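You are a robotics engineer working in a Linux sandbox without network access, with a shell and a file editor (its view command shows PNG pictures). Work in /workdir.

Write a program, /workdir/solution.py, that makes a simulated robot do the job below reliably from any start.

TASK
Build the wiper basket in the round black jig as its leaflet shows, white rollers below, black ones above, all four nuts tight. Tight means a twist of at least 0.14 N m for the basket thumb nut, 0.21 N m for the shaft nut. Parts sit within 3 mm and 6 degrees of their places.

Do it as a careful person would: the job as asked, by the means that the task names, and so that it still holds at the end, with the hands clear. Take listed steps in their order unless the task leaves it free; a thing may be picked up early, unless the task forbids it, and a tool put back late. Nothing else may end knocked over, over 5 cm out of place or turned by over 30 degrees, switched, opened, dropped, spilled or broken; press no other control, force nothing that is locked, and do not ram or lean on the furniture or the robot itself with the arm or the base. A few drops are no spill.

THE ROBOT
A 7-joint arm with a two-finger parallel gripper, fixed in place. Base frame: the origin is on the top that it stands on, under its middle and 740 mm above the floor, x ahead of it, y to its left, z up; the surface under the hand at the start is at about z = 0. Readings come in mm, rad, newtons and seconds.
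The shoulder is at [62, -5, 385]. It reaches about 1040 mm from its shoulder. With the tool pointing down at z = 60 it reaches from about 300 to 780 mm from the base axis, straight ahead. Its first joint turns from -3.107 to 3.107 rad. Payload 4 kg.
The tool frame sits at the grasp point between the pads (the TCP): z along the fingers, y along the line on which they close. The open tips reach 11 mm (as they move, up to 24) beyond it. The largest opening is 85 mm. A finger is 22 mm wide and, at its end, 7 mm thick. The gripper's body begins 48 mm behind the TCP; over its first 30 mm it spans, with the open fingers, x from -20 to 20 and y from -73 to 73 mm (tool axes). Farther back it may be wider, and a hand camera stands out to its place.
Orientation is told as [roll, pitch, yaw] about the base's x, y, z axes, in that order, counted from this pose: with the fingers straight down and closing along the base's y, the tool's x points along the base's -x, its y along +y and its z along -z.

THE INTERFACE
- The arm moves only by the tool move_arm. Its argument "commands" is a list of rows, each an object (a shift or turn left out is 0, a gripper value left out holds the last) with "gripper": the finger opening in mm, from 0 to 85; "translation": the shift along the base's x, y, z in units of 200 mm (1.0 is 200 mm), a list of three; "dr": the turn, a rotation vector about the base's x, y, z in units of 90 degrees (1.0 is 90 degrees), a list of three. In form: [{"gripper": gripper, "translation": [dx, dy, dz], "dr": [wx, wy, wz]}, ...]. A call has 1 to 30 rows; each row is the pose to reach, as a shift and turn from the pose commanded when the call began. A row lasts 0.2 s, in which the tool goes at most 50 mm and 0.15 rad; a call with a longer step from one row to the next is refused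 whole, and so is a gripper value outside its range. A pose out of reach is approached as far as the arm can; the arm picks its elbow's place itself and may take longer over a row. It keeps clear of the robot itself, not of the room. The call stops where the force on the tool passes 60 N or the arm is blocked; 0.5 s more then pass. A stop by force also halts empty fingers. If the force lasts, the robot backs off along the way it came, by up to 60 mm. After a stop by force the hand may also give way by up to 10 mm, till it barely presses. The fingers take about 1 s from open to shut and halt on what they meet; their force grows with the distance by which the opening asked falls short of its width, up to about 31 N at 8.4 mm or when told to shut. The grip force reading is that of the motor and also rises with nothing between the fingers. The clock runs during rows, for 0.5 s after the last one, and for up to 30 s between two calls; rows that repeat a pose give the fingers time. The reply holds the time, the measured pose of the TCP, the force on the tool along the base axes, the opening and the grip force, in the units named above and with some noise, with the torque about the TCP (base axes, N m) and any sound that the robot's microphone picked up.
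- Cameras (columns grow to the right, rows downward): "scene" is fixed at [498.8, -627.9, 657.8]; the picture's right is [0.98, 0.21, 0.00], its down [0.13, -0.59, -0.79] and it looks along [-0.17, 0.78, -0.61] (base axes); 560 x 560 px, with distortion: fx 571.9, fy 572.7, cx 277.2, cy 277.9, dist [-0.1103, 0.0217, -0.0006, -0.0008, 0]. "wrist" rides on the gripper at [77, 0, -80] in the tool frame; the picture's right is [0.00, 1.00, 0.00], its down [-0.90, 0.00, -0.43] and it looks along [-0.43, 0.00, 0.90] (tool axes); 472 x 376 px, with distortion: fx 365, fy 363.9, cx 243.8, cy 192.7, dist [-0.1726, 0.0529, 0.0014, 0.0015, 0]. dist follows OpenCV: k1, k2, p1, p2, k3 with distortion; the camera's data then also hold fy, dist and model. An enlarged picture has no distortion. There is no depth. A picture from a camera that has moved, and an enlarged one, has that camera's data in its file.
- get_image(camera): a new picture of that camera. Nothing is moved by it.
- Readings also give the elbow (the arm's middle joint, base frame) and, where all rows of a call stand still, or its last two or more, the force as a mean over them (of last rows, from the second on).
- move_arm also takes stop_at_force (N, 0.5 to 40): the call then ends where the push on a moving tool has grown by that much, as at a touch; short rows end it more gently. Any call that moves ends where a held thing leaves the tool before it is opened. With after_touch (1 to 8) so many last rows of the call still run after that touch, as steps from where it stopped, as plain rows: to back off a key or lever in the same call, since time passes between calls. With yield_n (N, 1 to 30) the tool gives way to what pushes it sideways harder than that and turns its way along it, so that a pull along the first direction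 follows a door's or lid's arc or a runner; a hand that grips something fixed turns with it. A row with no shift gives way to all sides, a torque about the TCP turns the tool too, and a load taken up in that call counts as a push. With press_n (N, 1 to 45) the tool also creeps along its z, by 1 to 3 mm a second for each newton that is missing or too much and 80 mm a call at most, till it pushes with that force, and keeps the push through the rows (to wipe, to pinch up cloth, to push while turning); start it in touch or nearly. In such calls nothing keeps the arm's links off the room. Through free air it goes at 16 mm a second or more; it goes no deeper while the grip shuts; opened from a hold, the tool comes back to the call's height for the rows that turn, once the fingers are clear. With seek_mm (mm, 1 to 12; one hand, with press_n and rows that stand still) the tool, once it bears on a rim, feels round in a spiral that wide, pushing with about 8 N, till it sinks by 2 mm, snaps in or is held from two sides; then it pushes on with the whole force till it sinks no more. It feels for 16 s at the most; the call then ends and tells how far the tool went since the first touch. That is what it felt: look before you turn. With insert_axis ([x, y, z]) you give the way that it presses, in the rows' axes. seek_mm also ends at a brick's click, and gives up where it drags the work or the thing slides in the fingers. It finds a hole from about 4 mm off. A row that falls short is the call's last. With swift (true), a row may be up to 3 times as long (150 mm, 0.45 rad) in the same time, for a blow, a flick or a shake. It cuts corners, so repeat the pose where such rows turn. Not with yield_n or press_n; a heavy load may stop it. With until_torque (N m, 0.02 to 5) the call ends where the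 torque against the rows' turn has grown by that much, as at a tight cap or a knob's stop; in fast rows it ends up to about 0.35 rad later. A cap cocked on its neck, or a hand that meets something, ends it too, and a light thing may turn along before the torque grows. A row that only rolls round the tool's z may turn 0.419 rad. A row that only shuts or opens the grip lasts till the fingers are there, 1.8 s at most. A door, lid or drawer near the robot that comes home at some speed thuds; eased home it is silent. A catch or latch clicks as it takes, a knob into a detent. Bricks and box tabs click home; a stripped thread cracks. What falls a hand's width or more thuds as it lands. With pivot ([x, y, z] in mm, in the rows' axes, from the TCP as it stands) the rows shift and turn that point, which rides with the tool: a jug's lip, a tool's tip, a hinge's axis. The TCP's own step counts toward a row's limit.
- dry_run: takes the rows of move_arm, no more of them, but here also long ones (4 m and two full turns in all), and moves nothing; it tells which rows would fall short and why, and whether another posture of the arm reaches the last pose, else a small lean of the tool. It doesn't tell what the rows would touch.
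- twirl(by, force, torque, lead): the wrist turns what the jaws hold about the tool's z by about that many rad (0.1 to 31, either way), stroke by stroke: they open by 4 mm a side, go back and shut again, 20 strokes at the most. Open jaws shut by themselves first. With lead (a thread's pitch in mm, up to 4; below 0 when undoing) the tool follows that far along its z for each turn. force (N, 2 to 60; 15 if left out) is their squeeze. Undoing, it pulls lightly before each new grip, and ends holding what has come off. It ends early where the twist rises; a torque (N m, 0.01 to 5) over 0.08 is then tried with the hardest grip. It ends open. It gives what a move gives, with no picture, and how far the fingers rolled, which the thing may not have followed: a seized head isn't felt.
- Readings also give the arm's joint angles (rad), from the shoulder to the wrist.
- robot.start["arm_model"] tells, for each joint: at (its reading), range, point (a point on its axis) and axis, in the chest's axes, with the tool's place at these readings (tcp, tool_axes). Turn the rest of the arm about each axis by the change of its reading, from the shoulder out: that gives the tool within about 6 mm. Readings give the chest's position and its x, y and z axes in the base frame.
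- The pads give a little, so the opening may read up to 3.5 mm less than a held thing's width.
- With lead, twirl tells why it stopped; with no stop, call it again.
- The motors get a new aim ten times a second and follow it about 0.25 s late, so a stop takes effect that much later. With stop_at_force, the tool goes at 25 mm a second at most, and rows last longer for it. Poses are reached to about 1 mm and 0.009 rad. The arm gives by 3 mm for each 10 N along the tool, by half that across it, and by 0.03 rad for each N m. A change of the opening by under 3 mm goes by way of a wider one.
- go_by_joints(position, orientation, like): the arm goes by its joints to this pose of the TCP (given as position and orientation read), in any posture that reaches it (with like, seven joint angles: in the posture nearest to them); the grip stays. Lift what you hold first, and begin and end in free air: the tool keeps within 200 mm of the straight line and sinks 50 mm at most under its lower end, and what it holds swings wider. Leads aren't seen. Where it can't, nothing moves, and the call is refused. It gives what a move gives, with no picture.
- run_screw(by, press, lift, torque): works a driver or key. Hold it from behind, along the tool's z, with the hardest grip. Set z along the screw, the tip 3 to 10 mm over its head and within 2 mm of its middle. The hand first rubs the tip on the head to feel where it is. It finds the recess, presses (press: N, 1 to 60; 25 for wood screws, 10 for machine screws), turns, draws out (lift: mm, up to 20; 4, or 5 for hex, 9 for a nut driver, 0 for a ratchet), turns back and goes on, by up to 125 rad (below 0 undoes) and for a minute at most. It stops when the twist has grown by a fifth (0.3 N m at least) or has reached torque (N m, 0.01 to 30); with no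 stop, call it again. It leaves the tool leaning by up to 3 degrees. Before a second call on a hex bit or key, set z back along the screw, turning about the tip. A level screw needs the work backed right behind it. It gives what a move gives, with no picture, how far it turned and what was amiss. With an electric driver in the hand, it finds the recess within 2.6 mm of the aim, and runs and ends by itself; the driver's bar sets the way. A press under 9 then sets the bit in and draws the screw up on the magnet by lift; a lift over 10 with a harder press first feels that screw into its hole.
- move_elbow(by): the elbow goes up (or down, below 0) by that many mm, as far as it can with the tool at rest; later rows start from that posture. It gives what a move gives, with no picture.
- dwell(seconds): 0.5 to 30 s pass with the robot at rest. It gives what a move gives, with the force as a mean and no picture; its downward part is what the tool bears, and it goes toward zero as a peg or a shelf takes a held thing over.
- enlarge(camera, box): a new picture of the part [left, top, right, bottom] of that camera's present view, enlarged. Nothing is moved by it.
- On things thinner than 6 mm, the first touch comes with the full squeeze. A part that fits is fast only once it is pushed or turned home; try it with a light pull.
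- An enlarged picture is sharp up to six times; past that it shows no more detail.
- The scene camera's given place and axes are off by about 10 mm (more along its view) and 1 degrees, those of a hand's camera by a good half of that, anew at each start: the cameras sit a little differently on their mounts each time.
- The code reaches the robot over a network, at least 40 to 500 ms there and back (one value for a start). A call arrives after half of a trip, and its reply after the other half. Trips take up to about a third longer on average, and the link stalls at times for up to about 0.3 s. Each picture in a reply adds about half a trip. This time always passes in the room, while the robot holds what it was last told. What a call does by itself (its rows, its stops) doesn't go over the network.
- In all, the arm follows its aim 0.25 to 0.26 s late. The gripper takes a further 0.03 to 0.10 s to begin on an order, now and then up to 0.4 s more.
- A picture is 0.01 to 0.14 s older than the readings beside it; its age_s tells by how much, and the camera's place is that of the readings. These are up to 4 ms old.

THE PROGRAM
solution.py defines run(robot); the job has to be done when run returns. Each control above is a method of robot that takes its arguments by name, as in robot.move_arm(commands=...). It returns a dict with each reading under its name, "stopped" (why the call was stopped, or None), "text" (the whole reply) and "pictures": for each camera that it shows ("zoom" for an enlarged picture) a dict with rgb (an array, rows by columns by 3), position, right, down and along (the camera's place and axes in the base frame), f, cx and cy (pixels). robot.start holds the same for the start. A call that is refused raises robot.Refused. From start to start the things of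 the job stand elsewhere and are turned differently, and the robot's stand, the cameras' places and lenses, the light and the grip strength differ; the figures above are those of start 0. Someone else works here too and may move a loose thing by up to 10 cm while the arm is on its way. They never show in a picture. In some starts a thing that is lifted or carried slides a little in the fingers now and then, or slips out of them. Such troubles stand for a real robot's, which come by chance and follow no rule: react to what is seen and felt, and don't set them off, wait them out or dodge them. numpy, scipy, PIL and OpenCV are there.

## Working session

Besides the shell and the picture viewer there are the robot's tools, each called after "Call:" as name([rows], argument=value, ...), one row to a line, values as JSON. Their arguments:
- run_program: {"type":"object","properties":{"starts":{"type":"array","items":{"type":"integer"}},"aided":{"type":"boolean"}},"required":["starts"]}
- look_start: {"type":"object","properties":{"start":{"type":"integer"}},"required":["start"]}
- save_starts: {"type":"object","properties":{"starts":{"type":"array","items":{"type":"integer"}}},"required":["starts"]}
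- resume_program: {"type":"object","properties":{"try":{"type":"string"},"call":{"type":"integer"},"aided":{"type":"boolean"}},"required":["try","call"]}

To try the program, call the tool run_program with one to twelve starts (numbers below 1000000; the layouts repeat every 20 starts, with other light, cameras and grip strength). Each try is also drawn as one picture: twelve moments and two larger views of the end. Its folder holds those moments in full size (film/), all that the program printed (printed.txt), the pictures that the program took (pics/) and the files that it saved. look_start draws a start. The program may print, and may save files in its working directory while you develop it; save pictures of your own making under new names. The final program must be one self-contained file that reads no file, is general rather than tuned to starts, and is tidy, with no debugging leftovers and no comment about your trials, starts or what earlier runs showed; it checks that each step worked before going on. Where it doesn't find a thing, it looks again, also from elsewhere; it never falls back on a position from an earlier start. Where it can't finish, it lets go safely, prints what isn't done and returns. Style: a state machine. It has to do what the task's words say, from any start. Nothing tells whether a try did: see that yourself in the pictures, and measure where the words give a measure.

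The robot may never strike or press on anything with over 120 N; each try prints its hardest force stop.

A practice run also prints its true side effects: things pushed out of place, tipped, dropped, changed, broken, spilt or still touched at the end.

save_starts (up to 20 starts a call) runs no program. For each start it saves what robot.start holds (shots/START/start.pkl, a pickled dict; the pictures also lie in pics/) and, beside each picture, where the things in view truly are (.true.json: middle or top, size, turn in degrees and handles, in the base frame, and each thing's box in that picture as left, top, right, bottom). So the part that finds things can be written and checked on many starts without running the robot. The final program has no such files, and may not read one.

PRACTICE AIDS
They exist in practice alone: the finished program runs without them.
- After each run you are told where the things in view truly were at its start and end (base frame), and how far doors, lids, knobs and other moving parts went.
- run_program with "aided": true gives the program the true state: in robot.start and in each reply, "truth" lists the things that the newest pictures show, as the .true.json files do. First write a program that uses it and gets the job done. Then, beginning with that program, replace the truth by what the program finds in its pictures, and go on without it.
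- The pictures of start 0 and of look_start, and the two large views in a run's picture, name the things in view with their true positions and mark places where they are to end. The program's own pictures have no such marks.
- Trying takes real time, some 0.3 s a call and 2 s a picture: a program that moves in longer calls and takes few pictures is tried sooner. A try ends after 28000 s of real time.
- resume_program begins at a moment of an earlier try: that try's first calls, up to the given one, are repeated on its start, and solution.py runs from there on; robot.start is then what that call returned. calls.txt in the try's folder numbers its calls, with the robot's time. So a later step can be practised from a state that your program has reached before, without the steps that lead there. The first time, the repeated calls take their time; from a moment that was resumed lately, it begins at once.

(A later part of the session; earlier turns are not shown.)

View /workdir/pics/a.png

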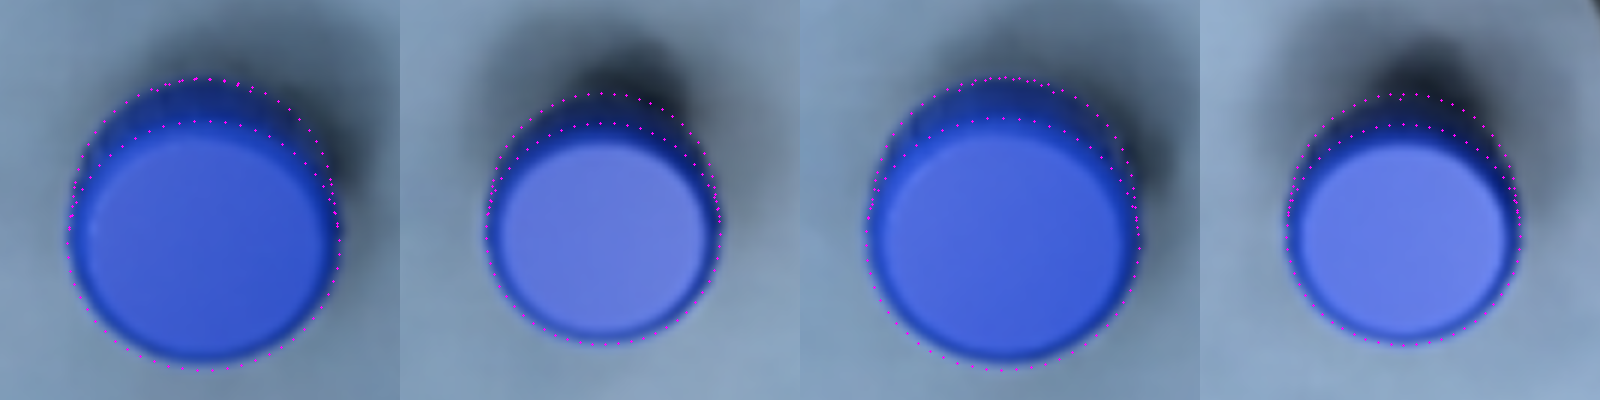

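```bash
cd /workdir && wc -l src/*.py && cat build.sh && cat src/p1_core.py
```

```text
  544 src/p1_core.py
   87 src/p2_find.py
  212 src/p2b_parts.py
  181 src/p3_arm.py
  227 src/p4_plan.py
  427 src/p5_job.py
 1678 total
#!/bin/sh
cd /workdir
cat src/p1_core.py > solution.py; printf '\n\n' >> solution.py
cat src/p2_find.py src/p2b_parts.py src/p3_arm.py src/p4_plan.py src/p5_job.py >> solution.py
[ "$1" = diag ] && cat dev/diag.py dev/starts.py dev/modes.py >> solution.py
python3 -m py_compile solution.py && wc -l solution.py
"""Builds the wiper basket in its jig, step by step as the leaflet shows.

Lengths are in mm and angles in rad, in the robot's base frame unless a comment says otherwise.
"""
import heapq
from collections import Counter
from dataclasses import dataclass, field
from enum import Enum, auto
from functools import cache
from itertools import product

import cv2
import numpy as np
from scipy import ndimage
from scipy.optimize import least_squares
from scipy.spatial.transform import Rotation

UP = np.array([0.0, 0.0, 1.0])
THIRD = 2 * np.pi / 3
LYING = np.pi / 2


# ---------------------------------------------------------------- geometry

def wrap(angle, period=2 * np.pi):
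    return (angle + period / 2) % period - period / 2


def heading(angle):
    """Level unit vector(s) that point along the angle."""
    return np.stack([np.cos(angle), np.sin(angle), np.zeros_like(angle)], -1)


def bearing(vector):
    return float(np.arctan2(vector[1], vector[0]))


def turn(rotation_vector):
    return cv2.Rodrigues(np.asarray(rotation_vector, float))[0]


def turn_vector(matrix):
    return Rotation.from_matrix(matrix).as_rotvec()


def at_height(point, z):
    return np.array([point[0], point[1], z], float)


def level_distance(a, b):
    return float(np.hypot(a[0] - b[0], a[1] - b[1]))


@dataclass
class Pose:
    position: np.ndarray
    axes: np.ndarray = field(default_factory=lambda: np.eye(3))

    def __matmul__(self, other):
        return Pose(self.position + self.axes @ other.position, self.axes @ other.axes)

    def inverse(self):
        return Pose(-self.position @ self.axes, self.axes.T)

    def apply(self, points):
        return np.asarray(points, float) @ self.axes.T + self.position

    def local(self, points):
        return (np.asarray(points, float) - self.position) @ self.axes

    def shifted(self, shift):
        return Pose(self.position + shift, self.axes)

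    def raised_to(self, z):
        return Pose(at_height(self.position, z), self.axes)

    def nudged(self, change):
        """Shifted by change[:3] and turned about its own origin by change[3:6]."""
        return Pose(self.position + change[:3], turn(change[3:6]) @ self.axes)

    @property
    def yaw(self):
        return bearing(self.axes[:, 0])

    @property
    def lean(self):
        """Angle of its z axis from straight up."""
        return float(np.arccos(np.clip(self.axes[2, 2], -1, 1)))


def angle_between(one, other):
    return np.linalg.norm(turn_vector(one.axes @ other.axes.T))


def standing(position, yaw=0.0):
    return Pose(np.array(position, float), turn(UP * yaw))


# ---------------------------------------------------------------- the kit

ROD_CIRCLE = 48.0
ARM_HALF_WIDTH = 9.0
PLATE = 5.0
ROD_TOP = 128.0
SHAFT_TOP = 155.0
JIG_TOP = 8.0
JIG_RADIUS = 68.0
MIDDLE = (0.0, 0.0)
RODS = [tuple(ROD_CIRCLE * heading(k * THIRD)[:2]) for k in range(3)]


@dataclass(eq=False)
class Shape:
    """A part in its own frame: the origin is the middle of its foot, z runs up its axis."""
    name: str
    colour: str
    cylinders: list                              # x, y, bottom, top, radius
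    rings: list = field(default_factory=list)    # x, y, z, radius, +1 on a top face or -1 on a bottom face
    grip: tuple = (0, 0)                         # width between the pads, height of the fingertips
    leans: tuple = (0.0,)                        # angles from upright at which it can be set down
    tipped: tuple = ()                           # further ones at which it may land
    star: bool = False                           # has the three-armed plate, one arm along x

    @property
    def height(self):
        return max(c[3] for c in self.cylinders)

    @property
    def radius(self):
        return ROD_CIRCLE + ARM_HALF_WIDTH if self.star else max(c[4] for c in self.cylinders)


def tube(name, colour, length, radius, mouth):
    return Shape(name, colour, [(0, 0, 0, length, radius)], [(0, 0, length, mouth, 1), (0, 0, 0, mouth, -1)],
                 grip=(2 * radius, length - 17), leans=(0.0, LYING))


WHITE_ROLLER = tube("white roller", "white", 50, 12, 5.7)
BLACK_ROLLER = tube("black roller", "black", 50, 12, 5.7)
SPACER = tube("spacer tube", "red", 39, 11, 7.0)
TUBES = (WHITE_ROLLER, BLACK_ROLLER, SPACER)
THUMB_NUT = Shape("thumb nut", "brass", [(0, 0, 5.4, 15.7, 11.85), (0, 0, 0, 5.4, 7.5)],
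                  [(0, 0, 16, 4.5, 1), (0, 0, 0, 4.5, -1)], grip=(24, 4), leans=(0.0, LYING, np.pi), tipped=(0.84,))
SHAFT_NUT = Shape("shaft nut", "blue", [(0, 0, 12, 25.3, 14), (0, 0, 0, 12, 10)], [(0, 0, 0, 5.5, -1)],
                  grip=(28, 13), leans=(0.0, LYING, np.pi), tipped=(1.25,))
DISH = Shape("spreader dish", "steel", [(0, 0, 2, 12.3, 28.9)],
             [(0, 0, 12.3, 25.8, 1), (0, 0, 14, 10.7, 1), (0, 0, 14, 6.6, 1), (0, 0, 0, 6.6, -1)], grip=(58, 4))
SPIDER = Shape("spider", "steel", [(0, 0, PLATE, 17, 12.3)],
               [(0, 0, 17, 6.7, 1)] + [(x, y, PLATE, 4.7, 1) for x, y in RODS], grip=(24, 6.5), star=True)
CAGE = Shape("rod cage", "steel",
             [(0, 0, PLATE, 56.5, 9), (0, 0, 56.5, 143, 6), (0, 0, 143, SHAFT_TOP - 0.8, 4.8)]
             + [(x, y, PLATE, ROD_TOP - 0.8, 3.9) for x, y in RODS], grip=(12, 116), star=True)
JIG_SCREWS = [tuple(55.2 * heading((k + 0.5) * THIRD)[:2]) for k in range(3)]
JIG_PINS = [tuple(31.9 * heading(k * THIRD + side * 0.442)[:2]) for k in range(3) for side in (-1, 1)]
JIG = Shape("jig", "black", [(0, 0, 0, JIG_TOP, JIG_RADIUS)],
            [(x, y, 9.3, 5.4, 1) for x, y in JIG_SCREWS] + [(x, y, 18, 2.0, 1) for x, y in JIG_PINS])
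KIT = (CAGE, SPIDER, DISH, *TUBES, THUMB_NUT, SHAFT_NUT)


@dataclass(eq=False)
class Thing:
    shape: Shape
    pose: Pose
    score: float = 1.0

    @property
    def middle(self):
        return self.pose.apply(UP * self.shape.height / 2)

    @property
    def surface(self):
        return self.pose.apply(SURFACE[self.shape])

    @property
    def upright(self):
        return self.pose.lean < 0.3


def star_outline():
    """Points round the three-armed plate, and the outward normals there."""
    along = np.arange(18.0, ROD_CIRCLE, 2.5)
    tip = heading(np.linspace(-np.pi / 2, np.pi / 2, 12))
    points = [ROD_CIRCLE * heading(0.0) + ARM_HALF_WIDTH * tip]
    normals = [tip]
    for side in (-1.0, 1.0):
        points.append(along[:, None] * heading(0.0) + [0, side * ARM_HALF_WIDTH, 0])
        normals.append(np.tile([0, side, 0], (len(along), 1)))
    points, normals = np.vstack(points), np.vstack(normals)
    thirds = [turn(UP * k * THIRD).T for k in range(3)]
    return np.vstack([points @ t for t in thirds]), np.vstack([normals @ t for t in thirds])


STAR_POINTS, STAR_NORMALS = star_outline()


def hidden_by(shape, points, eye, swell):
    """Which points the shape, grown by swell, hides from the eye (all in the shape's frame)."""
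    hidden = np.zeros(len(points), bool)
    ray = eye - points
    rise = np.where(np.abs(ray[:, 2]) < 1e-6, 1e-6, ray[:, 2])
    run = np.maximum((ray[:, :2] ** 2).sum(1), 1e-9)
    for x, y, bottom, top, radius in shape.cylinders:
        ends = np.sort([(bottom - swell - points[:, 2]) / rise, (top + swell - points[:, 2]) / rise], axis=0)
        first, last = np.maximum(ends[0], 0), np.minimum(ends[1], 1)
        offset = points[:, :2] - [x, y]
        nearest = np.clip(-(offset * ray[:, :2]).sum(1) / run, first, last)
        gap = np.linalg.norm(offset + nearest[:, None] * ray[:, :2], axis=1)
        hidden |= (first < last) & (gap < radius + swell)
    if shape.star:
        share = (PLATE / 2 - points[:, 2]) / rise
        crossing = points[:, :2] + share[:, None] * ray[:, :2]
        for rod in np.array(RODS):
            nearest = np.clip(crossing @ rod / ROD_CIRCLE ** 2, 0, 1)[:, None] * rod
            hidden |= (share > 0) & (np.linalg.norm(crossing - nearest, axis=1) < ARM_HALF_WIDTH + 2 * swell)
    return hidden


def outline(shape, eye):
    """Points on the shape's edges that the eye sees, and the edges' directions (all in the shape's frame)."""
    points, tangents = [], []

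    def ring(x, y, z, radius, face_seen, wall_seen):
        out = heading(np.linspace(0, 2 * np.pi, int(np.clip(4 * radius, 14, 110)), endpoint=False))
        rim = np.array([x, y, z]) + radius * out
        seen = np.full(len(rim), face_seen) | (wall_seen & (((eye - rim) * out).sum(1) > 0))
        points.append(rim[seen])
        tangents.append(np.cross(UP, out)[seen])

    for x, y, bottom, top, radius in shape.cylinders:
        ring(x, y, top, radius, eye[2] > top, True)
        ring(x, y, bottom, radius, eye[2] < bottom, True)
        distance = level_distance(eye, (x, y))
        if distance > 1.3 * radius:
            heights = np.linspace(bottom + 1, top - 1, int(np.clip((top - bottom) / 2.5, 2, 20)))
            for side in (-1, 1):
                out = heading(bearing(eye - [x, y, 0]) + side * np.arccos(radius / distance))
                points.append(np.array([x, y, 0]) + radius * out + heights[:, None] * UP)
                tangents.append(np.tile(UP, (len(heights), 1)))
    points, tangents = [np.vstack(points)], [np.vstack(tangents)]
    for x, y, z, radius, face in shape.rings:
        ring(x, y, z, radius, face * (eye[2] - z) > 0, False)
    if shape.star:
        points.append(STAR_POINTS + UP * (PLATE if eye[2] > 0 else 0))
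        tangents.append(np.cross(UP, STAR_NORMALS))
    points, tangents = np.vstack(points), np.vstack(tangents)
    seen = ~hidden_by(shape, points, eye, -0.5)
    return points[seen], tangents[seen]


def surface_points(shape, spacing=4.0):
    """Points spread over the shape's outside, in its own frame."""
    points = []
    for x, y, bottom, top, radius in shape.cylinders:
        heights = np.linspace(bottom, top, int((top - bottom) / spacing) + 2)
        circles = [(radius, z) for z in heights]
        circles += [(r, z) for r in np.arange(radius - spacing, 0, -spacing) for z in (bottom, top)]
        for r, z in circles:
            angles = np.linspace(0, 2 * np.pi, int(2 * np.pi * r / spacing) + 4, endpoint=False)
            points.append(np.array([x, y, z]) + r * heading(angles))
    if shape.star:
        points += [STAR_POINTS, STAR_POINTS + UP * PLATE, STAR_POINTS - 6 * STAR_NORMALS + UP * PLATE]
    return np.vstack(points)


SURFACE = {shape: surface_points(shape) for shape in [*KIT, JIG]}


@cache
def resting(shape, lean):
    """The shape's pose when it leans toward x and rests on z = 0 with its middle over the origin."""
    axes = turn([0, lean, 0])
    lowest = (SURFACE[shape] @ axes.T)[:, 2].min() if lean else 0.0
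    return Pose(np.array([-np.sin(lean) * shape.height / 2, 0, -lowest]), axes)


@dataclass(eq=False)
class Step:
    """A step of the leaflet; heights count from the cage's foot."""
    shape: Shape
    place: tuple            # x and y in the cage's frame
    seat: float             # where the part's foot belongs
    gates: tuple            # the tops of the pins or rods that it has to slip over
    pitch: float = 0.0      # of a nut's thread
    torque: float = 0.0     # N m that a nut is tightened with


LEAFLET = ([Step(CAGE, MIDDLE, 0, (10,))]
           + [Step(WHITE_ROLLER, rod, 5, (ROD_TOP,)) for rod in RODS]
           + [Step(SPIDER, MIDDLE, 56.5, (SHAFT_TOP, ROD_TOP)), Step(SPACER, MIDDLE, 73.5, (SHAFT_TOP,))]
           + [Step(BLACK_ROLLER, rod, 61.5, (ROD_TOP,)) for rod in RODS]
           + [Step(SPIDER, MIDDLE, 112.5, (SHAFT_TOP, ROD_TOP))]
           + [Step(THUMB_NUT, rod, 117.5, (ROD_TOP,), pitch=1.25, torque=0.2) for rod in RODS]
           + [Step(DISH, MIDDLE, 129.5, (SHAFT_TOP,)),
              Step(SHAFT_NUT, MIDDLE, 143.5, (SHAFT_TOP,), pitch=1.5, torque=0.3)])


# ---------------------------------------------------------------- the hand

TOOL_DOWN = np.diag([-1.0, 1.0, -1.0])
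FULLY_OPEN = 85.0
PALM = 48.0


def finger_reach(opening):
    """How far beyond the TCP the fingertips lie."""
    return 24.0 - 13.0 * (max(opening - 10.0, 0.0) / 75.0) ** 2


def hand_boxes(opening):
    """The hand as boxes (low corner, high corner) in the tool frame; the first four are the fingers."""
    half, tip = opening / 2, finger_reach(opening)
    paired = [((-11, half, tip - 38), (11, half + 7.5, tip)),
              ((-11, half + 5, tip - 48), (11, half + 15, tip - 10)),
              ((-19, half + 3, tip - 62), (19, half + 27, tip - 38)),
              ((-19, 12, -PALM), (19, min(73, half + 42), tip - 56))]
    boxes = []
    for low, high in paired:
        boxes += [(low, high), ((low[0], -high[1], low[2]), (high[0], -low[1], high[2]))]
    boxes += [((-20, -73, -78), (20, 73, -PALM)),
              ((-40, -62, -100), (40, 62, -78)),
              ((-46, -46, -330), (46, 46, -100)),
              ((40, -18, -118), (102, 18, -72)),
              ((-68, -18, -140), (-40, 18, -90)),
              ((40, -48, -185), (88, 48, -135))]
    return np.array(boxes, float)


def box_points(low, high, spacing):
    """A lattice of points that fills the box."""
    lines = [np.linspace(a, b, int((b - a) / spacing) + 2) for a, b in zip(low, high)]
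    return np.stack(np.meshgrid(*lines), -1).reshape(-1, 3)


def hand_points(opening):
    return np.vstack([box_points(low, high, 30) for low, high in hand_boxes(opening)])


def pad_point(opening):
    """The point between the pads, near their tips, at which things are held (tool frame)."""
    return UP * (finger_reach(opening) - 8)


def hand_gap(tool, opening, points, ample):
    """How near the points come to the hand, up to ample; below 0 if one is inside it."""
    boxes, local = hand_boxes(opening), tool.local(points)
    local = local[((local > boxes[:, 0].min(0) - ample) & (local < boxes[:, 1].max(0) + ample)).all(1)]
    gap = ample
    for low, high in boxes:
        beyond = np.maximum(low - local, local - high)
        beyond = beyond[beyond.max(1) < gap]
        gap = (np.linalg.norm(np.maximum(beyond, 0), axis=1) + np.minimum(beyond.max(1), 0)).min(initial=gap)
    return gap


# ---------------------------------------------------------------- pictures

def sample(image, pixels):
    """The image at fractional pixel positions."""
    flat = np.asarray(pixels, np.float32).reshape(-1, 2)
    padded = np.resize(flat, (-(-len(flat) // 512), 512, 2))
    values = cv2.remap(image, padded, None, cv2.INTER_LINEAR, borderMode=cv2.BORDER_REPLICATE)
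    return values.reshape(-1, *image.shape[2:])[:len(flat)].reshape(*np.shape(pixels)[:-1], *image.shape[2:])


class View:
    """A picture, the camera that took it, and which of its pixels the fingers leave free."""

    def __init__(self, picture):
        self.image = cv2.GaussianBlur(np.asarray(picture["rgb"], np.float32), (0, 0), 0.7)
        axes = Rotation.from_matrix(np.array([picture["right"], picture["down"], picture["along"]]).T)
        self.camera = Pose(np.array(picture["position"], float), axes.as_matrix())
        self.focal = np.array([picture["f"], picture.get("fy", picture["f"])], float)
        self.centre = np.array([picture["cx"], picture["cy"]], float)
        self.distortion = np.array(picture.get("dist", np.zeros(5)), float)
        self.free = np.zeros(self.image.shape[:2], np.uint8)
        self.free[3:-3, 3:-3] = 1
        self.tool = None
        self.colours = {}

    @property
    def eye(self):
        return self.camera.position

    def project(self, points):
        local = self.camera.local(points)
        flat = local[..., :2] / np.maximum(local[..., 2:], 1.0)
        flat = flat / np.maximum(np.linalg.norm(flat, axis=-1, keepdims=True) / 1.5, 1.0)
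        x, y = flat[..., 0], flat[..., 1]
        k1, k2, p1, p2, k3 = self.distortion
        r2 = x * x + y * y
        gain = 1 + r2 * (k1 + r2 * (k2 + r2 * k3))
        return np.stack([x * gain + 2 * p1 * x * y + p2 * (r2 + 2 * x * x),
                         y * gain + p1 * (r2 + 2 * y * y) + 2 * p2 * x * y], -1) * self.focal + self.centre

    def rectify(self, image, grid, z):
        """The image as it falls on the grid's cells at height z, and which of these cells are in view."""
        to_camera = np.column_stack([self.camera.axes[1] * grid.step, self.camera.axes[0] * grid.step,
                                     self.camera.local(grid.point((0, 0), z))])
        lens = np.array([[self.focal[0], 0, self.centre[0]], [0, self.focal[1], self.centre[1]], [0, 0, 1]])
        maps = cv2.initUndistortRectifyMap(lens, self.distortion, np.linalg.inv(to_camera), np.eye(3),
                                           (grid.count, grid.count), cv2.CV_32FC1)
        return cv2.remap(image, *maps, cv2.INTER_LINEAR), cv2.remap(self.free, *maps, cv2.INTER_NEAREST) > 0

    def sort_colours(self, bench_colour):
        """Sorts the pixels by colour, with the bench's known blue as the measure of the light."""
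        balanced = self.image / bench_colour.astype(np.float32) * np.float32([0.86, 1.0, 1.17])
        red, green, blue = np.moveaxis(np.log(balanced + 0.05), 2, 0)
        blueness, greenness, light = blue - red, green - (red + blue) / 2, balanced.mean(2)
        bench = (blueness > 0.14) & (blueness < 0.62) & (np.abs(greenness) < 0.09)
        lit = light[bench & (light > 0.5)]
        light = light / (np.median(lit) if len(lit) > 5000 else 1.0)
        plain = (np.abs(blueness) < 0.2) & (np.abs(greenness) < 0.12)
        self.colours = {"bench": bench & (light > 0.3),
                        "white": plain & (light > 0.6),
                        "black": (np.abs(blueness) < 0.3) & (np.abs(greenness) < 0.15) & (light < 0.62),
                        "steel": plain & (light > 0.25),
                        "red": (blueness < -0.35) & (greenness < -0.15),
                        "brass": (blueness < -0.3) & (greenness > 0.06),
                        "blue": (blueness > 0.55) & (greenness < -0.08),
                        "glare": self.image.min(2) > 225}

    def scale(self, point):
        """Pixels per mm at the point."""
        return self.focal[0] / max(self.camera.local(point)[2], 20.0)

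    def shows(self, pixels):
        height, width = self.free.shape
        column = np.clip(np.rint(pixels[..., 0]), 0, width - 1).astype(int)
        row = np.clip(np.rint(pixels[..., 1]), 0, height - 1).astype(int)
        return self.free[row, column] > 0

    def paint(self, mask, points, value):
        """Fills the picture of the points' convex hull."""
        cv2.fillConvexPoly(mask, cv2.convexHull(np.rint(self.project(points)).astype(np.int32)), value)

    def mask_hand(self, opening, margin):
        for low, high in hand_boxes(opening)[:8]:
            self.paint(self.free, self.tool.apply(box_points(low - margin, high + margin, 8)), 0)

    def silhouettes(self, things, swell):
        """The pixels that the things cover if they are grown by swell."""
        mask = np.zeros_like(self.free)
        out = heading(np.linspace(0, 2 * np.pi, 20, endpoint=False))
        for thing in things:
            pieces = [([(x, y)], (bottom - swell, top + swell), radius)
                      for x, y, bottom, top, radius in thing.shape.cylinders]
            pieces += [([MIDDLE, rod], (0, PLATE), ARM_HALF_WIDTH) for rod in RODS if thing.shape.star]
            for ends, heights, radius in pieces:
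                rims = [np.array([*end, z]) + (radius + swell) * out for end, z in product(ends, heights)]
                self.paint(mask, thing.pose.apply(np.vstack(rims)), 1)
        return mask > 0


# ---------------------------------------------------------------- fitting shapes to edges

@dataclass
class Edges:
    """Outline points of a shape and where the picture has an edge across each of them."""
    view: View
    points: np.ndarray      # in the shape's frame
    normals: np.ndarray     # in the picture
    found: np.ndarray       # in the picture
    weight: np.ndarray
    scale: float

    def misses(self, pose):
        """How far each point lies from its edge, in pixels."""
        return ((self.view.project(pose.apply(self.points)) - self.found) * self.normals).sum(1)


def find_edges(view, shape, pose, span, others=()):
    """Looks for edges within span (mm) of the shape's outline; None if too little of it is in view."""
    points, tangents = outline(shape, pose.local(view.eye))
    world = pose.apply(points)
    pixels = view.project(world)
    seen = view.shows(pixels)
    for other in others:
        seen &= ~hidden_by(other.shape, other.pose.local(world), other.pose.local(view.eye), 0.8)
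    if seen.sum() < 15:
        return None
    points, pixels = points[seen], pixels[seen]
    along = view.project(pose.apply(points + 0.2 * tangents[seen])) - pixels
    along /= np.maximum(np.linalg.norm(along, axis=1, keepdims=True), 1e-9)
    normals = along[:, ::-1] * [1, -1]
    scale = view.scale(world[seen].mean(0))
    reach = max(span * scale, 2.0)
    steps = 0.5 * np.arange(-int(2 * reach) - 3, int(2 * reach) + 4)
    line = pixels[:, None] + steps[:, None] * normals[:, None]
    before, here, after = (sample(view.image, line + k * along[:, None]) for k in (-1, 0, 1))
    profile = (before + here + after) / 3
    across = np.linalg.norm(profile[:, 2:] - profile[:, :-2], axis=2)
    lengthwise = np.linalg.norm(after - before, axis=2)[:, 1:-1] / 2
    contrast = (across - lengthwise) / (profile[:, 1:-1].mean(2) + 30)
    left, top, right = across[:, :-2], across[:, 1:-1], across[:, 2:]
    strength = np.where((top >= left) & (top > right), np.maximum(contrast[:, 1:-1], 0), 0)
    best = np.argmax(np.sqrt(strength) * np.exp(-(steps[2:-2] / reach) ** 2), axis=1)
    rows = np.arange(len(points))
    left, top, right, strength = (a[rows, best] for a in (left, top, right, strength))
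    offset = steps[2:-2][best] + 0.25 * (right - left) / np.maximum(2 * top - left - right, 1e-6) * (strength > 0)
    weight = strength ** 2 / (strength ** 2 + 0.035 ** 2)
    return Edges(view, points, normals, pixels + offset[:, None] * normals, weight, scale)


def fit_edges(shape, views, place, spread, spans, others=()):
    """Finds the parameters for which place(parameters, view) lays the shape on the pictures' edges.

    spread tells how far from 0 each parameter is expected to lie. Returns them, and the share of
    the outline that the edges bear out.
    """
    spread = np.asarray(spread, float)
    values = np.zeros(len(spread))
    support = 0.0
    for span in spans:
        found = [find_edges(view, shape, place(values * spread, view), span, others) for view in views]
        found = [edges for edges in found if edges is not None]
        if not found:
            return values * spread, 0.0

        def misses(at):
            return np.concatenate([edges.misses(place(at * spread, edges.view)) for edges in found])

        weight = np.concatenate([edges.weight for edges in found])
        scale = np.concatenate([np.full(len(edges.weight), edges.scale) for edges in found])
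        tolerance = np.maximum(0.3 * span * scale, 0.6)
        noise = np.hypot(1.0, 0.5 * scale)
        start, miss = values, misses(values)
        slopes = np.array([(misses(start + 0.01 * unit) - miss) / 0.01 for unit in np.eye(len(spread))]).T
        for _ in range(6):
            trust = weight / (1 + ((miss + slopes @ (values - start)) / tolerance) ** 2) ** 2 / noise ** 2
            values = np.linalg.solve(slopes.T @ (slopes * trust[:, None]) + np.eye(len(spread)),
                                     slopes.T @ (trust * (slopes @ start - miss)))
        support = float(np.mean(weight * (np.abs(misses(values)) < np.maximum(0.6 * scale, 0.9))))
    return values * spread, support


def fit_pose(shape, pose, views, spread, spans=(2.5, 1.5, 1.0), others=()):
    """Fits a pose; spread holds its three shifts and three turns, 0 for those that stay fixed."""
    spread = np.asarray(spread, float)
    loose = np.eye(6)[spread > 0]
    change, support = fit_edges(shape, views, lambda values, view: pose.nudged(values @ loose),
                                spread[spread > 0], spans, others)
    return Thing(shape, pose.nudged(change @ loose), support)
```

```bash
cd /workdir && cat src/p2_find.py src/p2b_parts.py
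```

```text
# ---------------------------------------------------------------- finding things

class Grid:
    """A level raster: cell [i, j] lies at corner + (i, j) * step."""

    def __init__(self, middle, half_size, step):
        self.step = step
        self.count = 2 * int(half_size / step) + 1
        self.corner = np.asarray(middle[:2], float) - step * (self.count // 2)

    def points(self, z):
        i, j = np.indices((self.count, self.count))
        return np.dstack([self.corner[0] + i * self.step, self.corner[1] + j * self.step, np.full(i.shape, z)])

    def point(self, cell, z=0.0):
        return at_height(self.corner + self.step * np.asarray(cell), z)

    def cells(self, points):
        cells = np.rint((np.asarray(points)[..., :2] - self.corner) / self.step).astype(int)
        cells = np.clip(cells, 0, self.count - 1)
        return cells[..., 0], cells[..., 1]

    def disc_mean(self, values, outer, inner=0.0):
        """The mean of the values over a disc or ring round each cell."""
        reach = int(outer / self.step)
        radius = np.hypot(*np.indices((2 * reach + 1,) * 2) - reach) * self.step
        kernel = ((radius >= inner) & (radius <= outer)).astype(np.float32)
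        return cv2.filter2D(values.astype(np.float32), -1, kernel / kernel.sum(), borderType=cv2.BORDER_CONSTANT)


def blueness(image):
    return np.log((image[..., 2] + 8) / (image[..., 0] + 8))


def spot_jig(view, near, reach):
    """The middle of the dark disc that lies on the blue bench, or None."""
    grid = Grid(near, reach + JIG_RADIUS + 20, 2.0 if reach < 100 else 4.0)
    pixels = view.project(grid.points(JIG_TOP))
    image, seen = sample(view.image, pixels), view.shows(pixels)
    light = image.mean(2)
    bench = seen & (blueness(image) > np.percentile(blueness(image)[seen], 90) - 0.25)
    surround = grid.disc_mean(light * bench, 130) / np.maximum(grid.disc_mean(bench, 130), 1e-3)
    dark = seen & ~bench & (light < 0.7 * surround)
    hidden = 0.5 * ~seen
    score = (grid.disc_mean(dark + hidden, JIG_RADIUS - 2, 40)
             + grid.disc_mean(bench + hidden, JIG_RADIUS + 16, JIG_RADIUS + 2))
    cell = np.unravel_index(np.argmax(score), score.shape)
    return grid.point(cell) if score[cell] > 1.25 else None


def fit_jig(view, middle):
    """The jig's pose in one view; the height is left loose to take up an error of the camera's place."""
    def brightness(pose):
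        spots = [(*screw, 9.3) for screw in JIG_SCREWS] + [(*pin, 16) for pin in JIG_PINS]
        return np.log(sample(blurred, view.project(pose.apply(spots))) + 10).sum()

    blurred = cv2.GaussianBlur(view.image.mean(2), (0, 0), 2 * view.scale(middle))
    rim = Shape("rim", "black", JIG.cylinders)
    middle = fit_pose(rim, standing(middle), [view], (5, 5, 10, 0, 0, 0), (8, 5, 3)).pose.position
    pose = max((standing(middle, yaw) for yaw in np.arange(0, THIRD, 0.02)), key=brightness)
    return fit_pose(JIG, pose, [view], (3, 3, 5, 0, 0, 0.05), (3, 2, 1.2, 1.0))


def calibrate(views, sightings):
    """The camera's true place relative to its given one, and the jig; sightings holds (view, jig as seen)."""
    def mount_of(values):
        return Pose(np.zeros(3)).nudged(values)

    def jig_as_seen(values, view):
        jig = standing(at_height(values[6:8], 0), values[8])
        return view.camera @ (view.camera @ mount_of(values)).inverse() @ jig

    def misses(values):
        apart = [view.camera.local(jig_as_seen(values, view).position) - view.camera.local(seen.pose.position)
                 for view, seen in sightings]
        return np.r_[(np.array(apart) * [3, 3, 0.5]).ravel(), (values - start) / spread]

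    spread = np.array([6, 6, 8, 0.01, 0.01, 0.01, 15, 15, 0.02])
    yaw = np.angle(sum(seen.score * np.exp(3j * seen.pose.yaw) for _, seen in sightings)) / 3
    start = np.r_[np.zeros(6), np.mean([seen.pose.position[:2] for _, seen in sightings], axis=0), yaw]
    rough = least_squares(misses, start, x_scale=spread, loss="soft_l1").x
    change, support = fit_edges(JIG, views, lambda values, view: jig_as_seen(rough + values, view),
                                spread, (3, 2, 1.5, 1.0, 1.0))
    values = rough + change
    return mount_of(values), Thing(JIG, standing(at_height(values[6:8], 0), values[8]), support)


def bench_colour(views, jig):
    """The bench's colour, from round the jig."""
    ring = np.vstack([jig + radius * heading(np.arange(0, 2 * np.pi, 0.1)) for radius in range(90, 200, 20)])
    seen = [sample(view.image, pixels)[view.shows(pixels)] for view in views for pixels in [view.project(ring)]]
    return np.median(np.vstack(seen), axis=0)


class Overlay:
    """Several views laid over each other on a grid; what lies at the chosen height comes into focus."""

    def __init__(self, views, grid):
        self.views, self.grid = views, grid
        self.colour, self.edges = cache(self.colour), cache(self.edges)
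        self.near_bench = ndimage.distance_transform_edt(self.colour("bench", 0) < 0.3) * grid.step < 85

    def mean(self, measure):
        total, count = 0, 0
        for view in self.views:
            values, seen = measure(view)
            total, count = total + values * seen, count + seen.astype(np.float32)
        return total / np.maximum(count, 1)

    def colour(self, name, z):
        return self.mean(lambda view: view.rectify(view.colours[name].astype(np.uint8), self.grid, z))

    def edges(self, z):
        """Each cell's edge as a complex number: its strength (0 to 1) and twice the angle of its normal."""
        def measure(view):
            image, seen = view.rectify(view.image, self.grid, z)
            dx, dy = (cv2.Sobel(image, -1, *order, scale=1 / 8) for order in ((0, 1), (1, 0)))
            real, imaginary, light = (cv2.transform(layers, np.ones((1, 3)))
                                      for layers in (dx * dx - dy * dy, 2 * dx * dy, image))
            norm = cv2.magnitude(real, imaginary) + (0.02 * light + 1.8) ** 2
            return cv2.merge([real / norm, imaginary / norm]).view(np.complex64)[..., 0], seen

        return self.mean(measure).ravel()

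    def likely_poses(self, shape, stance, period, count):
        """The places and turns (up to period) at which the shape's outline from above matches the edges best."""
        points, tangents = outline(shape, stance.local(UP * 1e4))
        points, tangents = stance.apply(points)[::2], (tangents @ stance.axes.T)[::2]
        level = np.abs(tangents[:, 2]) < 0.8
        points, normals = points[level], np.angle(tangents[level, 1] - 1j * tangents[level, 0])
        heights = 4 * np.rint(points[:, 2] / 4).astype(int)
        reach = np.linalg.norm(points[:, :2], axis=1).max()
        coloured = self.grid.disc_mean(self.colour(shape.colour, np.bincount(heights).argmax()), 0.7 * reach) > 0.25
        border = int(reach / self.grid.step) + 2
        cells = np.argwhere((coloured & self.near_bench)[border:-border, border:-border]) + border
        if not len(cells):
            return []
        flat = cells @ [self.grid.count, 1]
        best, best_yaw = np.zeros(len(cells)), np.zeros(len(cells))
        for yaw in np.arange(0, period, 3.5 / reach) if period else [0.0]:
            offsets = np.rint((points @ turn(UP * yaw).T)[:, :2] / self.grid.step).astype(int) @ [self.grid.count, 1]
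            match = sum(self.edges(z).take(flat + offset) * np.complex64(np.exp(-2j * (normal + yaw)))
                        for z, offset, normal in zip(heights, offsets, normals)).real / len(points)
            best_yaw[match > best] = yaw
            best = np.maximum(best, match)
        poses = []
        while len(poses) < count and best.max() > 0.12:
            k = np.argmax(best)
            poses.append(standing(self.grid.point(cells[k]), best_yaw[k]) @ stance)
            best[np.linalg.norm(cells - cells[k], axis=1) * self.grid.step < 14] = 0
        return poses


def colour_share(views, masks, colour, excused):
    """The share of the masked pixels that have the colour; glare and excused pixels do not count against it."""
    matching = total = 0
    for view, mask, excuse in zip(views, masks, excused):
        counted = mask & (view.free > 0) & (view.colours[colour] | ~(view.colours["glare"] | excuse))
        matching, total = matching + view.colours[colour][counted].sum(), total + counted.sum()
    return (matching + 5) / (total + 10)


def examine(shape, pose, views, jig, others, askew=False):
    """Fits a loose part near the pose; its score tells how well edges and colours bear it out.

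    A part that may lie askew on other things is given more freedom in height and tilt.
    """
    middle = Thing(shape, pose).middle
    views = [view for view in views if view.shows(view.project(middle))]
    views = sorted(views, key=lambda view: np.linalg.norm(view.eye - middle))[:4]
    if askew:
        thing = fit_pose(shape, pose, views, (2, 2, 3, 0.12, 0.12, 0.08), (5, 3, 2, 1.2), others)
    else:
        tilt = 0.04 if shape in TUBES and len(views) > 1 else 0.005
        thing = fit_pose(shape, pose, views, (2, 2, 0.2, tilt, tilt, 0.05), (3, 2, 1.2), others)
    near = [other for other in others if level_distance(other.middle, middle) < 120]
    covered = [view.silhouettes(near, 1) for view in views]
    inside = colour_share(views, [view.silhouettes([thing], -1.5) for view in views], shape.colour, covered)
    thing.score *= min(inside / (0.35 if shape is CAGE else 0.8), 1.0) * (1.0 if len(views) > 1 else 0.85)
    around = [view.silhouettes([thing], 8) & ~view.silhouettes([thing], 3) for view in views]
    known = [mask | view.silhouettes([jig], 1) for view, mask in zip(views, covered)]
    in_the_open = min(colour_share(views, around, "bench", known) / 0.5, 1.0)
    thing.score *= 0.75 + 0.25 * in_the_open if thing.upright else 0.95 * in_the_open
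    return thing


def overlap(one, other):
    """Whether two things claim the same piece of the bench."""
    def discs(thing):
        return [(thing.pose.apply([x, y, z]), radius) for x, y, bottom, top, radius in thing.shape.cylinders
                for z in np.linspace(bottom, top, 5)[1:4]]

    return any(level_distance(a, b) < 0.7 * (r + s) for a, r in discs(one) for b, s in discs(other))


class Bench:
    """What the hand camera has told: the jig, the fitted and the loose parts, and the heights of all else."""
    LOOSE_HEIGHT = 58.0         # a small part may stand anywhere
    ROBOT_PLATE = ((-105, -150, 100), (105, 205, 100))

    def __init__(self, jig):
        self.jig = jig
        self.grid = Grid(jig.pose.position, 700, 4.0)
        self.clutter = np.zeros((self.grid.count,) * 2)
        self.fitted, self.loose = [], []
        self.doubted = []       # parts that were thought to be there, but could not be had
        self.outdated = False   # whether something may have moved since stock was taken

    @property
    def cage(self):
        """The cage's pose, or the one that the jig will give it."""
        return self.fitted[0].pose if self.fitted else self.jig.pose.shifted(UP * JIG_TOP)

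    def seat(self, step):
        return self.cage @ standing([*step.place, step.seat])

    def doubt(self, thing):
        """Asks for a new look, in which others are preferred to this part."""
        self.doubted.append(thing)
        self.outdated = True

    def doubts(self, thing):
        return sum(thing.shape is other.shape and level_distance(thing.middle, other.middle) < 8
                   for other in self.doubted)

    def candidates(self, overlay, shape, count, askew=False):
        """Where parts of the shape might rest: on the bench or the jig, or askew on whatever else there is."""
        floors = [0.0] if shape is CAGE else [0.0, JIG_TOP]
        if askew:
            floors = [4.0, JIG_TOP + PLATE, 22.0]
            floors += [thing.pose.position[2] + PLATE for thing in self.fitted if thing.shape is SPIDER]
        for lean, floor in product(shape.leans + shape.tipped, floors):
            period = THIRD if shape.star else 0 if lean in (0, np.pi) else np.pi if shape in TUBES else 2 * np.pi
            for pose in overlay.likely_poses(shape, resting(shape, lean).shifted(UP * floor), period, count):
                yield examine(shape, pose, overlay.views, self.jig, self.fitted, askew)

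    def take_stock(self, views, least_score=0.45, sought=None):
        """Finds the parts that are not fitted yet, the sought kind more thoroughly, then maps all else."""
        def rank(thing):
            return thing.score * 0.85 ** (self.doubts(thing) + (thing in askew))

        wanted = Counter(step.shape for step in LEAFLET[len(self.fitted):])
        overlay = Overlay(views, Grid(self.jig.pose.position, 560, 1.5))
        level = [thing for shape, count in wanted.items() for thing in self.candidates(overlay, shape, count + 3)]
        askew = list(self.candidates(overlay, sought, wanted[sought] + 3, askew=True)) if sought else []
        self.loose = []
        for thing in sorted(level + askew, key=rank, reverse=True):
            if (thing.score > least_score and wanted[thing.shape]
                    and not any(overlap(thing, other) for other in self.loose + self.fitted)):
                wanted[thing.shape] -= 1
                self.loose.append(thing)
        self.map_clutter(views)
        self.outdated = False

    def map_clutter(self, views):
        """Unknown things reach up to where some view shows the bench behind them, or rise as a leaflet does."""
        known = [self.jig] + self.fitted + self.loose
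        clear = [(view.colours["bench"] | view.silhouettes(known, 3)).astype(np.uint8) for view in views]

        def empty_at(z):
            return np.any([np.logical_and(*view.rectify(mask, self.grid, z)) for view, mask in zip(views, clear)],
                          axis=0)

        patches, _ = ndimage.label(ndimage.binary_opening(empty_at(0)))
        filled = patches != patches[self.grid.cells(self.jig.pose.position)]
        slope = 80 + 1.4 * self.grid.step * ndimage.distance_transform_edt(filled)
        heights = np.zeros(filled.shape)
        for z in range(10, 280, 10):
            heights[filled] = z
            filled &= ~empty_at(z)
        self.clutter = np.minimum(ndimage.grey_closing(heights, 3), slope)
        plate = box_points(*self.ROBOT_PLATE, 3)
        np.maximum.at(self.clutter, self.grid.cells(plate), plate[:, 2])

    def heights(self):
        heights = self.clutter.copy()
        for thing in [self.jig] + self.fitted + self.loose:
            np.maximum.at(heights, self.grid.cells(thing.surface), thing.surface[:, 2])
        return heights

    def skyline(self):
        """The heights that have to be cleared on the way, with room to spare."""
        return np.maximum(ndimage.maximum_filter(self.heights(), 11), self.LOOSE_HEIGHT) + 12

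    def solids(self, but=None):
        """Points on all the things whose shape is known."""
        pins = self.jig.pose.apply([(*pin, z) for pin in JIG_PINS for z in (12, 15, 18)])
        return np.vstack([pins] + [thing.surface for thing in [self.jig] + self.fitted + self.loose if thing is not but])

    def clutter_points(self, places):
        """Points on the unknown things round about the places."""
        tops = self.grid.points(0)[::2, ::2]
        heights = ndimage.maximum_filter(self.clutter, 2)[::2, ::2]
        foot = ndimage.minimum_filter(heights, 3)
        points = np.vstack([(tops + (heights - drop)[..., None] * UP)[heights - drop > foot - (drop == 0) * (foot > 0)]
                            for drop in range(0, 270, 12)])
        return points[((points > np.min(places, axis=0) - 300) & (points < np.max(places, axis=0) + 300)).all(1)]
```

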